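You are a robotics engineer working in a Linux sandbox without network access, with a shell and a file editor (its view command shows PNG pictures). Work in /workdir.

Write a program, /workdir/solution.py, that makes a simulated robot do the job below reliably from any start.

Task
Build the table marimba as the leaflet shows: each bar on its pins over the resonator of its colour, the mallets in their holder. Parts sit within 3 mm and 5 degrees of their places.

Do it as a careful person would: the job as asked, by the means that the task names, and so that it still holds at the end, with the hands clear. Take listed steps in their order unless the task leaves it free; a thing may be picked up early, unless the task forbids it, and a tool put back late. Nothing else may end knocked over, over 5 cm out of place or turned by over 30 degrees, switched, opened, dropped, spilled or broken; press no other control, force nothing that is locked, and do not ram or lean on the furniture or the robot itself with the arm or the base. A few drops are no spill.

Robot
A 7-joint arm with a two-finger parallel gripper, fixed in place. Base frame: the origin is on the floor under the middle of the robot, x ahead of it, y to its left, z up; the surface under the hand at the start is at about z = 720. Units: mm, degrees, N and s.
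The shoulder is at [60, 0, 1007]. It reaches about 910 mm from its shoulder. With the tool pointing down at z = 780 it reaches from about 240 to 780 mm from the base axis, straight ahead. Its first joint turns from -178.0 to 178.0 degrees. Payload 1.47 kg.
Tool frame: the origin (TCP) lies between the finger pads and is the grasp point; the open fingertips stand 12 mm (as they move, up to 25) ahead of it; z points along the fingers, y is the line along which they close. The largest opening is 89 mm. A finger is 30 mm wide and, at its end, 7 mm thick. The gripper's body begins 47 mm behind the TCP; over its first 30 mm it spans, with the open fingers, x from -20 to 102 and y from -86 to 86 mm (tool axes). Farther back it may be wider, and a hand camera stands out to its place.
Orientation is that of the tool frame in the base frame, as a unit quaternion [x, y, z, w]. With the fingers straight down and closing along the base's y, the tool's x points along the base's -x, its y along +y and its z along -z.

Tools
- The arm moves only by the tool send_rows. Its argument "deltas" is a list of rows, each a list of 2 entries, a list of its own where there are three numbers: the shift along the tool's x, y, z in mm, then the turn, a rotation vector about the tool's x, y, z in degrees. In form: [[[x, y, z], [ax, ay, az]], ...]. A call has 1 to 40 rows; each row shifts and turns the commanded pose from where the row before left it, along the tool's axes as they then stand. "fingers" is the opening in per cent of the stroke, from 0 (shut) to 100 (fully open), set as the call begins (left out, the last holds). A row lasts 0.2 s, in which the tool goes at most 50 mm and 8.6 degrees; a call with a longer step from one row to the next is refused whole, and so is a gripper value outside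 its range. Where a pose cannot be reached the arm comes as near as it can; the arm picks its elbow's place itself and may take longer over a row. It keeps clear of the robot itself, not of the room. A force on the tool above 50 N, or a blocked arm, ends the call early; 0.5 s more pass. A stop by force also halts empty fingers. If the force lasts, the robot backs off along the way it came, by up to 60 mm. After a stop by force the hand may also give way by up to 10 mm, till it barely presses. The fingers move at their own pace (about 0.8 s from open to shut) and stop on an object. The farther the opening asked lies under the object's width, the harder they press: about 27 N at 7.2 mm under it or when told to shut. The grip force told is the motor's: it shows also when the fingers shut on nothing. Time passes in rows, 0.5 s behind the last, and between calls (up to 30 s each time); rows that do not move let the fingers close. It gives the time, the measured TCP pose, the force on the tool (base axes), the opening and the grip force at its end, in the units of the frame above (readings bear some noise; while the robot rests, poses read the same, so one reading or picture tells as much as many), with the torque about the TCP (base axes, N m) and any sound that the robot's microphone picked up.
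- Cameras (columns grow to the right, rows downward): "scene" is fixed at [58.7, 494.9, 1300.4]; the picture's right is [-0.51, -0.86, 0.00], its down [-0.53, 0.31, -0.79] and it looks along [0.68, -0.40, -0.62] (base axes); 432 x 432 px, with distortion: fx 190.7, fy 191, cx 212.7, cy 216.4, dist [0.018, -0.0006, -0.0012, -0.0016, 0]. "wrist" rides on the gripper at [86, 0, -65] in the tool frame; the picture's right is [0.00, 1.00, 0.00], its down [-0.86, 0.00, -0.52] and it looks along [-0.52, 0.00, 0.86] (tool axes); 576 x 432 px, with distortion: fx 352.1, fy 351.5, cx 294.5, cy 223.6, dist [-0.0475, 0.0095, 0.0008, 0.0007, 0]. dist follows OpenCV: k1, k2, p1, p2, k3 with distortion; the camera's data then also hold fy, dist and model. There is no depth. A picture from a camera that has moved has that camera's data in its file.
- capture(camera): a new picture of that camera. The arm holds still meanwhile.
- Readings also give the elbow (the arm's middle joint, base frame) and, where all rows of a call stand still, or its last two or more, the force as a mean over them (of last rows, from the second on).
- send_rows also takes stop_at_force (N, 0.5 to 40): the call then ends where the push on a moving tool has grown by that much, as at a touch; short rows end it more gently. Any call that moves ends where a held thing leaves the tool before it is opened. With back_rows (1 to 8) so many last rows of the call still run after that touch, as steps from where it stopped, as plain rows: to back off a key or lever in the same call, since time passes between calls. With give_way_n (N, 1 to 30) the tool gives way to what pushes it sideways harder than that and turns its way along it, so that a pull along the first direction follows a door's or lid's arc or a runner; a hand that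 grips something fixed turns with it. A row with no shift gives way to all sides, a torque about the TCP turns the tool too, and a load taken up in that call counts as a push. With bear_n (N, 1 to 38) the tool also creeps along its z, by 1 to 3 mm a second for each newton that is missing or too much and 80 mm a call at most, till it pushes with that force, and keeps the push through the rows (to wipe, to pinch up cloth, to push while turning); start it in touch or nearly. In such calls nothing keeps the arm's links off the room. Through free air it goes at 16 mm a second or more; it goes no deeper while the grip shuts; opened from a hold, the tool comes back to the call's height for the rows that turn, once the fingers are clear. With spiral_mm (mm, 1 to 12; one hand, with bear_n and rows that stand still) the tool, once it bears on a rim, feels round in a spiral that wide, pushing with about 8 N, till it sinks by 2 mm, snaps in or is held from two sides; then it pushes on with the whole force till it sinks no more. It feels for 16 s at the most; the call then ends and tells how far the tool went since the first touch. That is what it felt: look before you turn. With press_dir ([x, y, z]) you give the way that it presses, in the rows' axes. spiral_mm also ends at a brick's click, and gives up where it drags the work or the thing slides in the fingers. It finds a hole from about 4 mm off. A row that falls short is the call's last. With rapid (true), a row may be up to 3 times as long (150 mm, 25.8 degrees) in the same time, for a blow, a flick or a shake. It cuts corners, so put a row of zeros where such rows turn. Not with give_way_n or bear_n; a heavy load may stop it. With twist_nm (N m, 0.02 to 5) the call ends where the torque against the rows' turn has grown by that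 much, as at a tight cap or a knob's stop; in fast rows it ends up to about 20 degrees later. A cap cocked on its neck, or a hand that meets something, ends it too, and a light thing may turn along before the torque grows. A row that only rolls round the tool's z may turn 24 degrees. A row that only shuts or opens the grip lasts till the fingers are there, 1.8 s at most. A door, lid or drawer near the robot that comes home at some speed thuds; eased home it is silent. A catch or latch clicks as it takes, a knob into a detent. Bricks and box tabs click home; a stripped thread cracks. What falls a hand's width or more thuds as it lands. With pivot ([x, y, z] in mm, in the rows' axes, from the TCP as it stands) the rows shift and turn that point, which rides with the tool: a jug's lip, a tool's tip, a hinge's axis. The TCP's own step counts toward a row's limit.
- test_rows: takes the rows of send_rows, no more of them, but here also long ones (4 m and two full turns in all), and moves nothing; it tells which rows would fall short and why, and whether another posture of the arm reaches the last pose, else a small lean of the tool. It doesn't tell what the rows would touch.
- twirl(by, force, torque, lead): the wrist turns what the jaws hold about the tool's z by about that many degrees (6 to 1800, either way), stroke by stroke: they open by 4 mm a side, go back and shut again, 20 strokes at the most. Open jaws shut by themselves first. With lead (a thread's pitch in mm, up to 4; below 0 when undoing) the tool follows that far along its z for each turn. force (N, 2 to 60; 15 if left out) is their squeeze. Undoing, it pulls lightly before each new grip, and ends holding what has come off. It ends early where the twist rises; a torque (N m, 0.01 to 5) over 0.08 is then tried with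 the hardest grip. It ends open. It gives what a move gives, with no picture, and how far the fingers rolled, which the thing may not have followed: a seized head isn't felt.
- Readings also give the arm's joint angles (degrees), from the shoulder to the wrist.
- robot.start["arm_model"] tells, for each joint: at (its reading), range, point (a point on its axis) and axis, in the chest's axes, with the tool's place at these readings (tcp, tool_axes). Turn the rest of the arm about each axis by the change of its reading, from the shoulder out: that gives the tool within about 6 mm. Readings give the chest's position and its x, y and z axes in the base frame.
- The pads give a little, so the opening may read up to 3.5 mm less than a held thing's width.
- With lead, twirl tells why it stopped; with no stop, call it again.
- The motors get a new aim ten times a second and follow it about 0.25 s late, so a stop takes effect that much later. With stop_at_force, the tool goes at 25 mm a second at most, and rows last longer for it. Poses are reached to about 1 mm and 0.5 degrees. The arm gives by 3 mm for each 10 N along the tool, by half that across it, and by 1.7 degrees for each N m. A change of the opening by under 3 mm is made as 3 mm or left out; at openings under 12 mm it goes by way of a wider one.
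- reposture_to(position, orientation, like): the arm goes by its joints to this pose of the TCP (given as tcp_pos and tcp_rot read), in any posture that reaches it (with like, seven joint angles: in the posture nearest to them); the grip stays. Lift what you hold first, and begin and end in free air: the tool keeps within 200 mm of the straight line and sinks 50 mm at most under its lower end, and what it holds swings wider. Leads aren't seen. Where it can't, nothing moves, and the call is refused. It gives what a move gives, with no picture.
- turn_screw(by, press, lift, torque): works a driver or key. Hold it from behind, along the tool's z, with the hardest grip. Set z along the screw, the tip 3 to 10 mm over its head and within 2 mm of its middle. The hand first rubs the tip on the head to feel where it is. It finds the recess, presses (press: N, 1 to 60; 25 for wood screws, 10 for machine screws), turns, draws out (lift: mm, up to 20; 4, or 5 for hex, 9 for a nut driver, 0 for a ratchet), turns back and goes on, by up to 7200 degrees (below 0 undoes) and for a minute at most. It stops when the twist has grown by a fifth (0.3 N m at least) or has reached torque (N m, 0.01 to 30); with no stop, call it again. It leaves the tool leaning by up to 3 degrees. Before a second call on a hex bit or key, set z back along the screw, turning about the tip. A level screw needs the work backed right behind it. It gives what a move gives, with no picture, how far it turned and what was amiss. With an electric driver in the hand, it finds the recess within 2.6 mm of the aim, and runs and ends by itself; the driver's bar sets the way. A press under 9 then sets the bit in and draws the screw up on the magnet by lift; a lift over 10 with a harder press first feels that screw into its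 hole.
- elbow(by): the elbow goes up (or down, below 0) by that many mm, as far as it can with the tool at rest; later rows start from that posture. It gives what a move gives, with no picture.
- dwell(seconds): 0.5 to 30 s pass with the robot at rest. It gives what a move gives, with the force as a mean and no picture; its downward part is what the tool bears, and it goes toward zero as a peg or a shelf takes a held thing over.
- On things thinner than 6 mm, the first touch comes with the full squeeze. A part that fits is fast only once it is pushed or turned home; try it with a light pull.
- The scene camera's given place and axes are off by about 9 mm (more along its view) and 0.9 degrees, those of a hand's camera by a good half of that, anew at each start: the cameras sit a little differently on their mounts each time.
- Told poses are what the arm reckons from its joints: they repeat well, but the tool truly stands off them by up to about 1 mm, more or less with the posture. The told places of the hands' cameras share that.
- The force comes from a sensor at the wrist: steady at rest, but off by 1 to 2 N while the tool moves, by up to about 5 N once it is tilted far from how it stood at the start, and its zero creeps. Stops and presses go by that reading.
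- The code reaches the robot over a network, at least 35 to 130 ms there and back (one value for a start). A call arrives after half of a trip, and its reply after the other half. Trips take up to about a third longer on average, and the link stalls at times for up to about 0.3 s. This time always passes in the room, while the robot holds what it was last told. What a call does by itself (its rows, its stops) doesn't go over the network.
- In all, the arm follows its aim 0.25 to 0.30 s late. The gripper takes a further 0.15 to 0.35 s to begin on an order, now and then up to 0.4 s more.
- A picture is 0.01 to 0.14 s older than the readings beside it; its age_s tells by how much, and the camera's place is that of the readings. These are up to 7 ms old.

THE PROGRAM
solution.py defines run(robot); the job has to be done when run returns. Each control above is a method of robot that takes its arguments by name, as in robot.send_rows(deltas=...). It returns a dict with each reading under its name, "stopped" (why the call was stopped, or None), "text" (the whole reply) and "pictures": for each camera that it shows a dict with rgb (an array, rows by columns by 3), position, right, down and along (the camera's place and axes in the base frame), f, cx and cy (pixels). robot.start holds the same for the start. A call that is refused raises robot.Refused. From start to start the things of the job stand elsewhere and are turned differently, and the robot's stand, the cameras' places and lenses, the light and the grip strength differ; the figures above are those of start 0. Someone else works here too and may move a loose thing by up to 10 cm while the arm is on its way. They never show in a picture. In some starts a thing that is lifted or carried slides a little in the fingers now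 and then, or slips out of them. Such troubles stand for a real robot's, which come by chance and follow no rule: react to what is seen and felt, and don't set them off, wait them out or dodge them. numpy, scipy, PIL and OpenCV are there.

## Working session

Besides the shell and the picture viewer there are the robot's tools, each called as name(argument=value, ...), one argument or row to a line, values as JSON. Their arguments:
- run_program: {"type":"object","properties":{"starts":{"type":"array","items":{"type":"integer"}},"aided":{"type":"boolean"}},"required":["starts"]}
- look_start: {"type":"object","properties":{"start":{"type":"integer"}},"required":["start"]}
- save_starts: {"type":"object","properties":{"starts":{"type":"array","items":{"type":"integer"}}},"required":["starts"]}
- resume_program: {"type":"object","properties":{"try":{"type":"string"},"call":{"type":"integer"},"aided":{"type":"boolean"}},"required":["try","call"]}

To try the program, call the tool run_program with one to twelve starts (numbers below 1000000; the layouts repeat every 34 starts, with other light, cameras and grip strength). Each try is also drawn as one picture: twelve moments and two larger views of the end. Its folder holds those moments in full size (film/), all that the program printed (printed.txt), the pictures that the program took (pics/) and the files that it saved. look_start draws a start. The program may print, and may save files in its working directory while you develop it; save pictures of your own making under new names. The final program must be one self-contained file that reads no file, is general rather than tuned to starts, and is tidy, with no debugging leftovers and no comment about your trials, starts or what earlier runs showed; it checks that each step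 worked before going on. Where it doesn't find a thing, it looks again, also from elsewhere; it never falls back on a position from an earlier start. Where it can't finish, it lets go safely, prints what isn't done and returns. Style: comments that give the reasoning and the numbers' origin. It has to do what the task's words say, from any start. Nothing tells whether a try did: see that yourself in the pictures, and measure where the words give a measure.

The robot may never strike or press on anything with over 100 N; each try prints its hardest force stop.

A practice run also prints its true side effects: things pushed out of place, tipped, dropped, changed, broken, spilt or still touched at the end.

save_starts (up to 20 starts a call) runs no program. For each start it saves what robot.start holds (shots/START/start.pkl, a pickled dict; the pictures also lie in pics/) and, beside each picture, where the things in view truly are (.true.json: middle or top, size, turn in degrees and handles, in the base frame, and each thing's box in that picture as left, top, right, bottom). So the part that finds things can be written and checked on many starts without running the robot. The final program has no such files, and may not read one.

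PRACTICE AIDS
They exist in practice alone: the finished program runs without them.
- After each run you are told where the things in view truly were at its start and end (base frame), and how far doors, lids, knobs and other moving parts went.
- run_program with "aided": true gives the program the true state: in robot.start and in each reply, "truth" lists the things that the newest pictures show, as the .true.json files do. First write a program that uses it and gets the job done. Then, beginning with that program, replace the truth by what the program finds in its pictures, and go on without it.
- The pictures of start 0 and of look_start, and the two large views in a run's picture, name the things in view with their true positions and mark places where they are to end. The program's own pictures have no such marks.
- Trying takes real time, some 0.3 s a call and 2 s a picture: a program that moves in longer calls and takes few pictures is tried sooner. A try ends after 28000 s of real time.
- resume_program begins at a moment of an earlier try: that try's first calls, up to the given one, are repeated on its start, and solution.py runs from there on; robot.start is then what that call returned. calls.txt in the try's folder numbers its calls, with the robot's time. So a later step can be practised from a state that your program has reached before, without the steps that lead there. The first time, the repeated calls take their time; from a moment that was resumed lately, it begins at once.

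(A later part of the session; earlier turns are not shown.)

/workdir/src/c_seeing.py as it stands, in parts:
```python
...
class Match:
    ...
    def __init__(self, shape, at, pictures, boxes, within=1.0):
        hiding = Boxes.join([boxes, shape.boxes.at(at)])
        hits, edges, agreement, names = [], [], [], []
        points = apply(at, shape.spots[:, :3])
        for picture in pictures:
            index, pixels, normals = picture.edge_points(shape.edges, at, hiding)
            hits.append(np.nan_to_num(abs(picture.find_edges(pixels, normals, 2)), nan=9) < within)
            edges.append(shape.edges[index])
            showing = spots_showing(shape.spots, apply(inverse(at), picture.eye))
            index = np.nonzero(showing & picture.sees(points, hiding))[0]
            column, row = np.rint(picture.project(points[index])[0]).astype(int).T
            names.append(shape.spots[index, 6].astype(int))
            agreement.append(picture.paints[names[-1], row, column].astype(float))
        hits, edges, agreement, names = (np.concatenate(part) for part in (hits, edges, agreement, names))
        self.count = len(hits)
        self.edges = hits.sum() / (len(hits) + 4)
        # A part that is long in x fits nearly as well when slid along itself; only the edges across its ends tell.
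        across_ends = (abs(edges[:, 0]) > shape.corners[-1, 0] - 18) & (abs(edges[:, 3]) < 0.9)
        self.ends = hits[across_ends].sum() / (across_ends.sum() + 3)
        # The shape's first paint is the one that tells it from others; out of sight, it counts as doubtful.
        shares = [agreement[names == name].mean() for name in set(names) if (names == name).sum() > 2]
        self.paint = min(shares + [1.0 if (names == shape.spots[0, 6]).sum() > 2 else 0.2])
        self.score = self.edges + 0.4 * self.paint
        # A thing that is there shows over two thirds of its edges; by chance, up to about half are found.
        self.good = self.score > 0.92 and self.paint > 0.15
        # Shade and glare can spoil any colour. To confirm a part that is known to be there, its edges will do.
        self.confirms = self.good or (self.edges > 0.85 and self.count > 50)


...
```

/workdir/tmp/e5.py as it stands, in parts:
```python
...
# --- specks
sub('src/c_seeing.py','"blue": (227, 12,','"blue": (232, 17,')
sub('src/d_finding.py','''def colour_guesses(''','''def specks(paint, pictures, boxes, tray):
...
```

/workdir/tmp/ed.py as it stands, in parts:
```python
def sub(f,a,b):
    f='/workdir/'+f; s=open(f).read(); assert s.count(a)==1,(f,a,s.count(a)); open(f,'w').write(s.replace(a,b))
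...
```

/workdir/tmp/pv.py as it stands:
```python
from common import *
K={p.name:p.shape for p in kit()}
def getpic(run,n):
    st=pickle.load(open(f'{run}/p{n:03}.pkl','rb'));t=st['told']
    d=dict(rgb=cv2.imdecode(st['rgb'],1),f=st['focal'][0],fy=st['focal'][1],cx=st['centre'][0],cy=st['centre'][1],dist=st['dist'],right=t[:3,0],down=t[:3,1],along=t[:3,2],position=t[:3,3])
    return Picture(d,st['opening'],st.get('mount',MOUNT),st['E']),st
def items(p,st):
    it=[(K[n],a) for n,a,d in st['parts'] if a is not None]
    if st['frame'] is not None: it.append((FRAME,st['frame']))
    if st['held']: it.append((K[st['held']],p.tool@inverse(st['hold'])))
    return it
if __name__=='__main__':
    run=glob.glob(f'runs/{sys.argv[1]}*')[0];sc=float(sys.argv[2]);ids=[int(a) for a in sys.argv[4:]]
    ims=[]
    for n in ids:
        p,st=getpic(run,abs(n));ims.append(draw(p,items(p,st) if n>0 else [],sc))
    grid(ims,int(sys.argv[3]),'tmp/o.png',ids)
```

```bash
cd /workdir && sed -n 351,700p src/g_job.py; cat tmp/debug.py; cat tmp/lg.sh
```

```text
            part.at = None
            return False
        far, turned = apart(planned, part.at)
        return far < 6 and turned < 8

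    def drag(self, part):
        """Drags a part that the hand has no room to take. The pads have more friction on it than the ground has."""
        arm, path = self.arm, None
        # At first it gets another look, and the other parts get their turn, which may make room.
        if part.cornered and apply(part.at, part.shape.corners)[:, 2].max() < TABLE_Z + 70:
            path = self.planner(part).dragging(part.shape, part.at, OPEN_GROUND.at(self.tray))
        if path is None:
            part.at, part.cornered = None, True
            raise Trouble(f"the hand finds no room to take the {part.name}")
        over, on, after = path
        part.failed.append(after)       # if the part is dragged again, it did fail
        if self.face(part, over, on, 0):
            if arm.slide(raised(on, 10), step=5, feel=5) and not arm.slide(raised(on, -10), step=2, feel=4):
                arm.press(5, after[:3, 3] - on[:3, 3], give_way_n=2, stop_at_force=20)
                part.seen = part.seen + after[:3, 3] - on[:3, 3]
            part.at = None
            self.arrive(arm.slide(raised(arm.aim, LIFT), step=12))

    def approach(self, part):
        """Plans a grip and brings the hand before it, till a picture from there shows the part where it was planned."""
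        for _ in range(5):
            self.look_for(part, part.seen)
            part.seen = part.at[:3, 3]
            plan, places = self.prepare(part)
            self.plan = plan
            if plan is None:
                self.drag(part)
            elif self.face(part, plan.path[3], plan.path[0], plan.opening):
                paths, cost, _ = self.planner(part).takings(part.at, plan.width, plan.hold[None])
                if np.isfinite(cost[0]):
                    return plan._replace(path=paths[0]), places
        raise Trouble(f"the {part.name} is not where it seemed to be")

    def take(self, part, plan):
        arm, grip = self.arm, plan.path[0]
        self.arrive(arm.slide(plan.path[2], grip @ pose(-35 * Z), step=20))
        # Fingertips that are to end just over something go on till they touch it: that gives the deepest hold.
        by_touch = finger_boxes(plan.width + 1).gaps(Boxes.join([self.fixed(), part.shape.boxes.at(part.at)]),
                                                     grip @ pose(1.5 * Z))[0] < 0
        if not arm.slide(grip @ pose(2 * by_touch * Z), step=4, feel=5):
            if apply(inverse(grip), arm.tool[:3, 3])[2] < -2:
                arm.slide(plan.path[3], step=15)
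                part.at = None
                raise Trouble(f"the fingers met something on their way to the {part.name}")
        # The frame is light: a part that jams in it would drag it along.
        in_frame = part.shape.boxes.gaps(Boxes.join([FRAME.boxes.at(self.frame), self.boxes_of(True)]), part.at)[0] < -2
        arm.close_gently() if in_frame else arm.fingers(0)
        # The pads give by up to 3.5 mm.
        if not plan.width - 4.5 < arm.opening < plan.width + 2.5:
            arm.fingers(plan.opening)
            arm.slide(plan.path[3], step=15)
            part.at = None
            raise Trouble(f"the fingers did not close on the {part.name} as they should")
        self.held, self.plan = part, plan._replace(hold=inverse(part.at) @ arm.aim)
        self.held_width, part.origin, part.at = arm.opening, part.at, None
        if in_frame:
            arm.draw_up(way_in(part) + 5)
        start = arm.aim
        self.arrive(arm.slide(raised(start, 6), raised(start, 16), raised(start, LIFT), step=12))

    def sight_held(self):
        """Looks at the held part and notes how it is held. Gives the picture."""
        part, picture = self.held, self.look()
        guess, things, axes = picture.tool @ inverse(self.plan.hold), self.things(), picture.tool[:3, :3]
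        pad = picture.tool @ pose(14 * Z)

        def fitted(start, reaches, play, bonus=0.0):
            at = fit(part.shape, start, [picture], things, reaches, play, axes)
            return Match(part.shape, at, [picture], things, within=1.2).edges + bonus, at

        # One picture leaves depth and pitch vague, so unless it clearly says otherwise the part is as it was taken.
        firm = (0.4, 0.5, 0.4, 0.3, 0.3, 0.3)
        sliding = (6, 1, 6, 1, 8, 1)        # between flat pads it can only slide, and turn about their axis
        if part.kind == "mallet":           # a round head turns every way, but cannot slide far and still be held
            firm, sliding = (1.5, 0.5, 0.1, 3, 3, 1), (3, 0.5, 1, 8, 8, 1)
        if part.kind == "panel":            # edge on, it shows nothing of a shift along it; its weight draws it down
            firm, sliding = (0.1, 0.5, 6, 0.3, 0.1, 0.3), (0.1, 1, 6, 1, 8, 1)
        fits = [fitted(guess, (6,) + WIDE[2:] if part.kind in ("resonator", "bar", "rail") else (12, 9) + WIDE, firm, 0.07),
                fitted(guess, (12, 9) + WIDE, sliding)]
        if max(score for score, _ in fits) < 0.75 and part.kind != "panel":
            slips = spread_over(lattice(range(-12, 13, 3), [0], range(-15, 10, 3)),
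                                [rot(by * Y) for by in np.arange(-40, 41, 2.5)])
            search = Search(part.shape, [picture], NOTHING, guess[2, 3])
            fits += [fitted(at, WIDE, sliding) for at in search.best(pad @ slips @ inverse(pad) @ guess, (0.7,) * 6)[0]]
        score, at = max(fits, key=lambda pair: pair[0])
        if part.kind == "panel":            # so the pads' middle is taken to stay where it was along it
            at = at @ pose((apply(inverse(at), pad[:3, 3]) - apply(inverse(guess), pad[:3, 3])) * X)
        if score > 0.55:
            self.plan = self.plan._replace(hold=inverse(at) @ picture.tool)
        return picture

    def line_up(self, places):
        """Holds the part over its goal and checks that by sight. Gives the tool's pose with the part in its goal."""
        part = self.held
        # A part that is being stood up may have swung in the fingers: it gets a first look well above the frame.
        stood_up = places.final and part.kind in ("resonator", "mallet") and angle(part.origin[:3, 2], Z) > 30
        high = [raised(self.plan.goal, up) @ self.plan.hold for up in (0, places.rise + 80)]
        for higher in (80 * (stood_up and self.arm.posture(high) is not None), 0, 0, 0, 0, 0):
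            before = self.plan
            self.travel(raised(before.goal, places.rise + higher) @ before.hold, before.goal @ before.hold)
            picture = self.sight_held()
            far, turned = apart(before.hold, self.plan.hold)
            if far > 3 or turned > 3:       # it has slid: the fingers may need other room now
                plan = self.planner(part).choose(None, [(before.width, self.plan.hold[None], np.zeros(1))], places)
                if plan is None:
                    raise Trouble(f"the {part.name} has slid too far in the fingers")
                self.plan = self.plan._replace(goal=plan.goal, drop=plan.drop)
            elif not higher:
                if places.final:
                    self.track_frame([picture])
                    self.plan = self.plan._replace(goal=self.seat_near(part, self.plan.goal))
                return self.plan.goal @ self.plan.hold
        raise Trouble(f"the {part.name} keeps sliding in the fingers")

    def start_in(self, target, depth):
        """Starts a long part into its seat. Gives the target, mended by what was felt, or None if an end stays out.

        An end that lands beside its slot or dowel makes hardly any force, since the part turns in the fingers at
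        0.4 N m, but it shows in the torque. That end is rubbed about in steps of 1.5 mm, less than its play.
        """
        arm = self.arm
        free, along, end = arm.wrench, self.plan.goal[:3, 0], np.zeros(3)
        for back, aside in ((0, 0), (1.5, 0), (0, 1.5), (0, -1.5), (1.5, -1.5), (1.5, 1.5), (3, 0)):
            tried = nudge(target, aside * np.cross(Z, end) - back * end)
            arm.slide(raised(tried, way_in(self.held) - depth), step=2)
            self.check_hold()
            force, torque = arm.wrench - free
            tipping = np.cross(Z, torque) @ along
            if force[2] < 3 and abs(tipping) < 0.15:
                return tried
            end = end if end.any() else along * np.copysign(1, tipping)
        self.caught_at(end)
        return None

    def caught_at(self, end):
        """The ends of a long part are out of sight: where one catches, it may well stand out farther than thought."""
        self.plan = self.plan._replace(hold=inverse(nudge(self.plan.goal, 1.5 * end)) @ self.plan.goal @ self.plan.hold)

    def hangs_askew(self):
        """Whether the panel has gone in with one end only. In a weak grip it turns without a torque to tell of it."""
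        self.sight_held()
        slope = (self.arm.aim @ inverse(self.plan.hold))[2, 0]      # 54 mm of slot make it 0.16
        if abs(slope) > 0.05:
            self.caught_at(np.sign(slope) * self.plan.goal[:3, 0])
        return abs(slope) > 0.05

    def lower(self, target):
        """Lowers the held part till it touches, or is as low as it is to go. Says whether it met anything."""
        arm, drop = self.arm, self.plan.drop
        above = arm.aim[2, 3] - target[2, 3]
        end = raised(target, drop or -4)
        if above > 14:
            arm.slide(raised(target, above - 2), step=3)
        if above - drop < 14 or arm.slide(raised(end, 10), step=4.5, feel=7):
            arm.slide(end, step=2, feel=6)
        self.check_hold()
        return arm.tool[2, 3] > end[2, 3] + 0.7

    def work_in(self, target, search):
        """Helps a part that has stuck on its way in. Says whether it is home.

        On a taper it needs only a push and a hand that gives way; on a rim the hand has to search.
        """
        arm = self.arm
        for manner in [{"give_way_n": 2}] + search * [{"spiral_mm": 3}]:
            # A part that has missed its hole stands 11 mm too high at the least.
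            left = arm.tool[2, 3] - target[2, 3] - self.plan.drop
            if left > 4.5 and (self.held.kind != "mallet" or left < HOLDER_DEPTH - 2):     # a point would only skid
                arm.press(min(1.5 + left / 12, 8), **manner)
                self.check_hold()
        left = arm.tool[2, 3] - target[2, 3] - self.plan.drop
        if self.plan.drop and left < -1:
            arm.slide(raised(arm.aim, -left), step=4)
        return left < 6

    def lean(self, target):
        """Leaves a mallet as upright as it will stay: on its point it topples right across the hole's play.

        Moving the head 7 mm aside levers the point to one wall; moving it 3.6 mm to the other side then levers the
        point to the hole's middle. The stick rests on the rim, with its own middle 2 mm off the axis.
        """
        arm = self.arm
        outward = np.copysign(1, (target[:3, 3] - apply(self.frame, HOLDER_Y * Y)) @ target[:3, 1]) * Y
        down = raised(target, arm.tool[2, 3] - target[2, 3] - 0.5)
        up = raised(down, 2)
        arm.slide(up, up @ pose(-7 * outward), up @ pose(3.6 * outward), down @ pose(3.6 * outward), step=1)

    def put(self, places):
        """Brings the held part to its goal, lets go and checks in a picture that it is there."""
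        part, arm = self.held, self.arm
        for attempt in range(5):
            target = self.line_up(places)
            height = arm.aim[2, 3]
            # The panel's slant is hard to see, so one end may meet its slot some mm after the other.
            for depth in {"panel": (4, 10), "rail": (4,)}.get(part.kind, ()):
                target = None if target is None else self.start_in(target, depth)
            if target is not None:
                borne = self.lower(target)
                askew = part.kind == "panel" and self.hangs_askew()
                if not (borne or askew) and part.kind in ("panel", "rail", "bar"):
                    arm.draw_up(height - arm.tool[2, 3])
                    raise Trouble(f"nothing bears the {part.name}, so it is not held as it seemed")
                if not places.final or (not askew and self.work_in(target, attempt > 0)):
                    break
            arm.draw_up(height - arm.tool[2, 3])
            self.check_hold()
            if attempt % 2:
                self.look_at_frame()
        else:
            raise Trouble(f"the {part.name} does not go in")
        if places.final and part.kind == "mallet":
            self.lean(target)
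        self.let_go(self.plan.goal)
        picture = self.look()
        if not places.final:
            part.moves += 1
            self.recheck([picture], part.seen, 150, part)
            return
        self.track_frame([picture])
        part.done = self.sits(part, [picture]) or self.sits(part, self.look_at_frame())
        if not part.done:
            part.at = None
            raise Trouble(f"the {part.name} did not stay in its place")
        # With its head 5.5 mm off, a mallet's middle is 3 mm off: it is better set again.
        if part.kind == "mallet" and apart(part.at, self.plan.goal)[0] > 5.5 and part.moves < 2:
            part.done, part.moves = False, part.moves + 1

    def miss(self, part, at):
        """How far a part at a pose is out of its seat, at the worse end."""
        return np.linalg.norm(apply(at, part.shape.ends) - apply(self.seat_near(part, at), part.shape.ends), axis=1).max()

    def sits(self, part, pictures):
        """Whether pictures show a part in its seat. It is sought at the seat's height: depth is hard to see."""
        seat, things, leans = self.seat_near(part, part.at), self.things(part), part.kind == "mallet"
        fits = [fit(part.shape, guess, pictures, things, WIDE, (2, 2, 0.1, *[1 if leans else 0.1] * 2, 2))
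                for guess in (leanings(seat) if leans else [seat])]
        edges, at = max(((Match(part.shape, at, pictures, things, within=1.5).edges, at) for at in fits),
                        key=lambda pair: pair[0])
        # In its seat a part shows some nine tenths of its edges, but with one end out of it still three quarters.
        if 0.65 < edges < 0.87 and len(pictures) > 1:
            rivals = [other for other, _ in find(part, pictures, things, seat[:3, 3], 200, seat)
                      if apart(other, seat)[0] < 40] + [fit(part.shape, at, pictures, things)]
            if any(self.miss(part, other) > 4 + 8 * leans and
                   Match(part.shape, other, pictures, things, within=1.5).edges > edges + 0.08 for other in rivals):
                return False
        # No part has more than 2 mm of play where it meets what takes it; at a mallet's head that makes 9 mm.
        if self.miss(part, at) > 3 + 7 * leans or edges < (0.65 if len(pictures) > 1 else 0.83):
            return False
        part.at = at
        return True

    def look_at_frame(self):
        pictures = self.look_from((apply(self.frame, eye), apply(self.frame, target), yaw)
                                  for eye, target, yaw in INSPECTION)
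        if not pictures:
            raise Trouble("the arm finds no way to look at the frame")
        self.track_frame(pictures)
        return pictures

    def let_go(self, at):
        """Opens the fingers a little and draws them straight up off the part, which is then at that pose."""
        part, arm, self.held = self.held, self.arm, None
        part.at, part.seen = at, at[:3, 3]
        arm.fingers(self.plan.width + LET_GO)
        start = arm.aim
        arm.slide(raised(start, 5), raised(start, 25), raised(start, 70), step=15)

    def put_back(self):
        """Sets the held part down where it was taken from. It is looked for anew before the next go."""
        part = self.held
        self.plan = self.plan._replace(goal=part.origin, drop=0)
        try:
            self.travel(raised(part.origin, LIFT) @ self.plan.hold, part.origin @ self.plan.hold)
            self.lower(part.origin @ self.plan.hold)
        except Trouble:
            if self.held:
                self.arm.slide(raised(self.arm.aim, TABLE_Z - self.load().lowest(self.arm.aim)), step=4, feel=4)
        if self.held:
            self.let_go(self.arm.aim @ inverse(self.plan.hold))
        part.at = None

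    def install(self, part):
        """One go at a part. Says what went wrong, if anything."""
        self.plan = None
        try:
            self.look_for(part, part.seen)
            if not part.done and apart(part.at, self.seat_near(part, part.at))[0] < 4:      # it has dropped right in
                part.done = self.sits(part, self.look_at_frame())
            while not part.done:
                plan, places = self.approach(part)
                self.take(part, plan)
                self.put(places)
        except Trouble as trouble:
            print(f"{part.name}: {trouble}")
            part.failed += [self.plan.path[0]] if self.plan else []
            if self.held:
                self.put_back()

    def build(self):
        """Goes through the leaflet's steps. Each is checked from three sides before the next one covers it."""
        self.find_the_frame()
        self.locate(self.overview)
        resonators, panel, rails, bars, mallets = ([part for part in self.parts if part.kind == kind]
                                                   for kind in ("resonator", "panel", "rail", "bar", "mallet"))
        # Those that stand go first, the tallest first: they topple at a touch.
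        resonators.sort(key=lambda part: 0 if part.at is None else -part.at[2, 3])
        for step in (resonators, panel, rails, bars[:4], bars, bars + mallets):
            for _ in range(6):
                for part in step:
                    self.install(part)
                pictures = self.look_at_frame()
                for part in step:
                    if part.done and not self.sits(part, pictures):
                        print(f"{part.name}: it has left its place")
                        part.done, part.at = False, None
                if all(part.done for part in step):
                    break
            else:
                raise Trouble("a step of the leaflet could not be finished")

    def give_up(self):
        """Sets down what is held and takes the hand out of the way."""
        try:
            if self.held:
                self.put_back()
            self.arm.slide(raised(self.arm.aim, max(0.0, TABLE_Z + 250 - self.load().lowest(self.arm.aim))), feel=10)
        except Trouble as trouble:
            print("The hand could not be taken away:", trouble)


def run(robot):
    job = Job(robot)
    try:
        job.build()
    except Exception as trouble:        # whatever the cause, the hand must not be left holding a part
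        print("Stopped:", trouble)
        job.give_up()
    left = [part.name for part in job.parts if not part.done]
    print("Not done: " + ", ".join(left) if left else "The marimba is built.")


# ---- debugging
import time as _time, pickle as _pickle, traceback as _tb
np.set_printoptions(precision=2, suppress=True, linewidth=200)
_log = open("log.txt", "w")
_S = dict(n=0, job=None, t=_time.process_time())
def log(*a):
    j = _S["job"]
    print(f"[{j.arm.reading['time_s']:.0f}]" if j else "", *a, file=_log, flush=True)
def _wrap(cls, name, after):
    f = getattr(cls, name)
    def g(self, *a, **k):
        try:
            r = f(self, *a, **k)
        except Trouble as e:
            log("  !", name, e); raise
        after(self, r, *a, **k)
        return r
    setattr(cls, name, g)
def _d(a, b): return np.concatenate(difference(a, b))
def _init(self, r, *a): _S["job"] = self
_wrap(Job, "__init__", _init)
def _look(self, p):
    _S["n"] += 1
    st = dict(rgb=cv2.imencode(".png", p.rgb.astype(np.uint8))[1], told=p.told, focal=p.focal, centre=p.centre, dist=p.dist, opening=self.arm.opening, E=self.mount_error, mount=self.arm.mount, miss=self.arm.miss,
              aim=self.arm.aim, frame=self.frame, leaflet=self.leaflet, parts=[(q.name, q.at, q.done) for q in self.parts], held=self.held and self.held.name, hold=self.plan and self.plan.hold, goal=self.plan and self.plan.goal)
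    _pickle.dump(st, open(f"p{_S['n']:03}.pkl", "wb"))
    log("  pic", _S["n"], "lag", _d(self.arm.aim, p.tool), "q", self.arm.joints.round())
_wrap(Job, "look", _look)
_wrap(Job, "find_the_frame", lambda s, r: log("frame", s.frame[:3, 3], rot_vector(s.frame[:3, :3]), "E", _d(np.eye(4), s.mount_error), "leaflet", s.leaflet is not None and s.leaflet[:3, 3]))
_wrap(Job, "locate", lambda s, r, *a: log("  located; missing", [p.name for p in s.missing()]))
def _prep(s, r, part):
    p = r[0]
    if p is None: return log(part.name.upper(), part.at[:3, 3].round(), "NO PLAN")
    log(part.name.upper(), part.at[:3, 3].round(), f"cost {p.cost:.1f} w{p.width:.0f}/{p.opening:.0f} tilt {tilts(p.path[0]):.0f}/{tilts(p.goal @ p.hold):.0f} drop {p.drop:.0f} final {r[1].final}", "hold", p.hold[:3, 3])
_wrap(Job, "prepare", _prep)
_wrap(Job, "approach", lambda s, r, part: log("  approach: moved", _d(s.arm.aim, r[0].path[3])))
_wrap(Job, "take", lambda s, r, *a: log("  took: width", s.arm.opening, s.arm.reading["grasp_force"], "F", s.arm.reading["force"]))
def _send(s, r, rows, **k):
    _S["sends"] = _S.get("sends", 0) + 1
    if r and "by as much as was asked" not in r: log("  stop:", r[:18] if "by as much as was asked" in r else r[:150], "F", s.reading["force"], "T", s.reading["torque"], "w", s.opening)
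    t = s.reading["text"]
    for w in ("sound", "heard", "short"):
        if w in t and not r: log("  text:", t[max(0, t.index(w) - 60):t.index(w) + 100].replace("\n", " "))
_wrap(Arm, "send", _send)
def _swing(s, r, target, joints, splits=2):
    if not r or splits < 2 or abs(s.joints - joints).max() > 25: log("  swing", splits, r, s.reading["stopped"], joints.round(), s.joints.round())
_wrap(Arm, "swing", _swing)
_wrap(Job, "lower", lambda s, r, target: log("  lowered", _d(target, s.arm.tool), "F", s.arm.reading["force"], "T", s.arm.reading["torque"]))
_wrap(Arm, "press", lambda s, r, t, *a, **k: log("  PRESS", a, k, s.tool[:3, 3], "F", s.reading["force"]))
_wrap(Job, "work_in", lambda s, r, target, search: r or log("  NOT IN", _d(target, s.arm.tool)))
_si = Job.start_in
def _start(self, target, depth):
    n = _S.get("sends", 0); r = _si(self, target, depth)
    log("  start_in" if _S["sends"] - n == 1 else "  RUBBED", depth, _S["sends"] - n - 1, r is not None and _d(target, r), "W", self.arm.wrench.ravel())
    return r
Job.start_in = _start
_sh = Job.sight_held
def _sight(self):
    h = self.plan.hold; r = _sh(self)
    m = Match(self.held.shape, r.tool @ inverse(self.plan.hold), [r], self.things(), within=1.5)
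    log("  held: change", _d(inverse(h), inverse(self.plan.hold)), f"edges {m.edges:.2f} paint {m.paint:.2f} n {m.count}")
    return r
Job.sight_held = _sight
_tf = Job.track_frame
def _track(self, pictures):
    f = self.frame; r = _tf(self, pictures)
    if self.frame is f or apart(f, self.frame)[0] > 1.0: log("  FRAME", len(pictures), _d(f, self.frame)[[0, 1, 5]], "total", _d(self.tray, self.frame)[[0, 1, 5]])
    return r
Job.track_frame = _track
def _sits(s, r, part, pictures):
    seat = s.seat_near(part, part.at); m = Match(part.shape, part.at, pictures, s.things(part), within=1.5)
    log("  sits" if r else "  NOT SITTING", part.name, len(pictures), f"edges {m.edges:.2f} n {m.count}", _d(seat, part.at))
_wrap(Job, "sits", _sits)
for _n in ("travel", "put", "line_up", "look_for"): _wrap(Job, _n, lambda *a, **k: None)
_run = run
def run(robot):
    try:
        _run(robot)
    except Exception:
        log(_tb.format_exc()); print(_tb.format_exc()[-600:])
    log("cpu", round(_time.process_time() - _S["t"]), "pictures", _S["n"])
_b = Job.build
def _build(self):
    try: _b(self)
    except Trouble: raise
    except Exception: log("Error", _tb.format_exc()); raise
Job.build = _build
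_run2 = run
def run(robot):
    f = robot.reposture_to
    class R:
        def __getattr__(s, n): return getattr(robot, n)
        def reposture_to(s, **k):
            try: return f(**k)
            except robot.Refused as e:
                log("  REFUSED", str(e)[:220]); raise
    _run2(R())
#!/bin/bash
# brief log: only what is unusual
for r in "$@"; do for d in /workdir/runs/$r*; do echo "== $(basename $d) $(tail -1 $d/log.txt)"
sed 's/  */ /g' $d/log.txt | awk '/ cost /{cur=$0; shown=0; if ($0 ~ /final False/ || $0 !~ /drop 0/ || $0 !~ /cost [0-5]\./) {sub(/ hold.*/,""); print; shown=1}; next} /PRESS|RUBBED|NOT |! (put|take|approach|find)|FRAME|stop:|text:|swing|Error|missing \[.+\]/{ if(!shown && cur!=""){c=cur; sub(/ hold.*/,"",c); print c; shown=1}; print}' | cut -c1-${W:-125} | head -${N:-40}; done; done
```

```bash
cd /workdir && cat tmp/t50.py tmp/jb.py tmp/ed.py; ls tmp/*.py | tr '\n' ' '; cat runs/037_start107/printed.txt | head -30
```

```text
from jb import *
import time
j,p,st=getjob('037_start107',54)
j.tray=j.frame=pose(j.tray[:3,3],rot(rot_vector(j.tray[:3,:3])[2]*Z))
part=[q for q in j.parts if q.kind=='rail' and not q.done and q.at is not None and q.at[2,3]<740][0]
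for ns in ((50,51),(58,59),range(60,68),range(1,10),(71,72),(76,77)):
    pics=[getpic('/workdir/runs/037_start107',k)[0] for k in ns]
    if 1 in ns: pics=j.overview
    old=part.at;part.at=None
    for at,m in find(part,pics,j.things(),old[:3,3],250,j.places(part).goals[0]):
        print(ns,apply(inverse(j.tray),at[:3,3]).round(1),rot_vector(at[:3,:3]).round(1),round(m.edges,2),round(m.ends,2),round(m.paint,2))
    at=j.tray@pose((-243.6,-46.5,7),rot(-90*Z));v=nearest_views(pics,at[:3,3],j.things(),4)
    if v:
        at,m=settle(part,at,v,j.things())
        print('    true',len(v),apply(inverse(j.tray),at[:3,3]).round(1),rot_vector(at[:3,:3]).round(1),round(m.edges,2),round(m.ends,2),round(m.paint,2),m.count)
    part.at=old
part.at=at;pl=j.prepare(part)[0];print(pl and pl.cost)
from pv import *
import re
class Fake:
    Refused=Exception
    def __init__(s,st): s.start=st
def getjob(run,n):
    run=glob.glob(f'/workdir/runs/{run}*')[0];start=int(re.search(r'start(\d+)',run).group(1))
    p,st=getpic(run,n);first=pickle.load(open(f'{run}/p010.pkl','rb'))
    j=Job(Fake(pickle.load(open(f'/workdir/shots/{start%34}/start.pkl','rb'))))
    j.mount_error,j.frame,j.tray,j.leaflet=st['E'],st['frame'],first['frame'],st['leaflet']
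    pool=list(j.parts)
    for name,at,done in st['parts']:
        q=[a for a in pool if a.name==name][0];pool.remove(q);q.at,q.done=at,done
    j.overview=[getpic(run,k)[0] for k in range(1,10)]
    for v in j.overview: v.camera=v.told@st['E']
    j.arm.aim=st['aim'];j.p={q.name:q for q in j.parts}
    return j,p,st
def sub(f,a,b):
    f='/workdir/'+f; s=open(f).read(); assert s.count(a)==1,(f,a,s.count(a)); open(f,'w').write(s.replace(a,b))
def block(f,a,b,new):
    f='/workdir/'+f; s=open(f).read(); assert s.count(a)==1,(f,a,s.count(a)); i=s.index(a); j=s.index(b,i+1) if b else len(s); open(f,'w').write(s[:i]+new+s[j:])
tmp/ba.py tmp/common.py tmp/debug.py tmp/e1.py tmp/e2.py tmp/e3.py tmp/e4.py tmp/e5.py tmp/ed.py tmp/ef.py tmp/fitframe.py tmp/grip.py tmp/jb.py tmp/kin.py tmp/mont.py tmp/motion.py tmp/mv.py tmp/mv0.py tmp/ortho.py tmp/pv.py tmp/res.py tmp/s1.py tmp/sl.py tmp/sol_010.py tmp/t1.py tmp/t10.py tmp/t11.py tmp/t12.py tmp/t13.py tmp/t14.py tmp/t15.py tmp/t16.py tmp/t17.py tmp/t18.py tmp/t19.py tmp/t2.py tmp/t20.py tmp/t21.py tmp/t22.py tmp/t23.py tmp/t24.py tmp/t25.py tmp/t26.py tmp/t27.py tmp/t28.py tmp/t29.py tmp/t3.py tmp/t30.py tmp/t31.py tmp/t32.py tmp/t4.py tmp/t40.py tmp/t41.py tmp/t42.py tmp/t43.py tmp/t44.py tmp/t45.py tmp/t46.py tmp/t47.py tmp/t48.py tmp/t49.py tmp/t5.py tmp/t50.py tmp/t51.py tmp/t52.py tmp/t6.py tmp/t7.py tmp/t8.py tmp/t9.py tmp/tab.py tmp/tab2.py tmp/tri.py tmp/vm.py tmp/x1.py tmp/x2.py tmp/x_lay.py tmp/x_panel.py tmp/x_stop.py rail: the hand finds no room to take the rail
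rail: the hand finds no room to take the rail
rail: the hand finds no room to take the rail
rail: the hand finds no room to take the rail
rail: the hand finds no room to take the rail
rail: the hand finds no room to take the rail
Stopped: a step of the leaflet could not be finished
Not done: rail, red bar, orange bar, yellow bar, green bar, teal bar, blue bar, purple bar, mallet, mallet
```

```bash
cd /workdir/tmp && export OMP_NUM_THREADS=1 OPENBLAS_NUM_THREADS=1 && cat > e1.py <<'E'
from ed import *
sub('src/c_seeing.py',"""        # Shade and glare can spoil any colour. To confirm a part that is known to be there, its edges will do.
        self.confirms = self.good or (self.edges > 0.85 and self.count > 50)""","""        # Shade and glare can spoil any colour. To confirm a part that is known to be there, its edges will do;
        # the more of them are in sight, the less can be chance.
        self.confirms = self.good or (self.edges - 0.7) * self.count > 7.5""")
E
python e1.py; cd ..; ./mk.sh; cd tmp; time python t50.py
```

```text
(50, 51) [-209.1   -3.1   16. ] [ -0.   -0.  -89.8] 0.72 0.76 0.78
    true 2 [-242.8  -44.6    7. ] [ -0.   -0.  -89.8] 0.73 0.65 0.61 684
    true 2 [-242.3  -44.9    7. ] [ -0.   -0.  -89.6] 0.7 0.59 0.54 540
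range(60, 68) [ 40.8  -0.8 137. ] [ 0.  -0.  86.7] 0.84 0.77 0.2
range(60, 68) [ 40.8  -0.8 137. ] [ 0.  -0.  86.7] 0.84 0.77 0.2
range(60, 68) [ 40.8  -0.8 137. ] [ 0.  -0.  86.7] 0.84 0.77 0.2
range(60, 68) [ 38.   -1.5 140.2] [-0.   0.  86.3] 0.62 0.58 0.91
range(60, 68) [ 40.3  -0.9 137.8] [ 0.  -0.  86.7] 0.84 0.8 1.0
range(60, 68) [ 44.1  -4.  130.9] [ 2.1 -3.9 88.7] 0.55 0.57 0.95
    true 3 [-243.6  -46.4    7. ] [  0.   -0.  -89.9] 0.72 0.72 0.46 792
range(1, 10) [-209.9   -4.7   16. ] [  0.    0.  -89.8] 0.82 0.76 1.0
range(1, 10) [-243.7  -46.3    7. ] [ -0.    0.  -89.9] 0.74 0.86 0.72
    true 4 [-243.7  -46.3    7. ] [ -0.    0.  -89.9] 0.74 0.85 0.72 1136
(71, 72) [-243.8  -45.5    7. ] [  0.    0.  -90.2] 0.68 0.85 0.97
    true 2 [-242.9  -45.4    7. ] [  0.    0.  -89.7] 0.64 0.59 0.72 545
    true 2 [-242.3  -44.9    7. ] [  0.    0.  -89.6] 0.72 0.56 0.58 546
7.531922496216437
real	0m17.637s
user	0m17.314s
sys	0m0.356s
```

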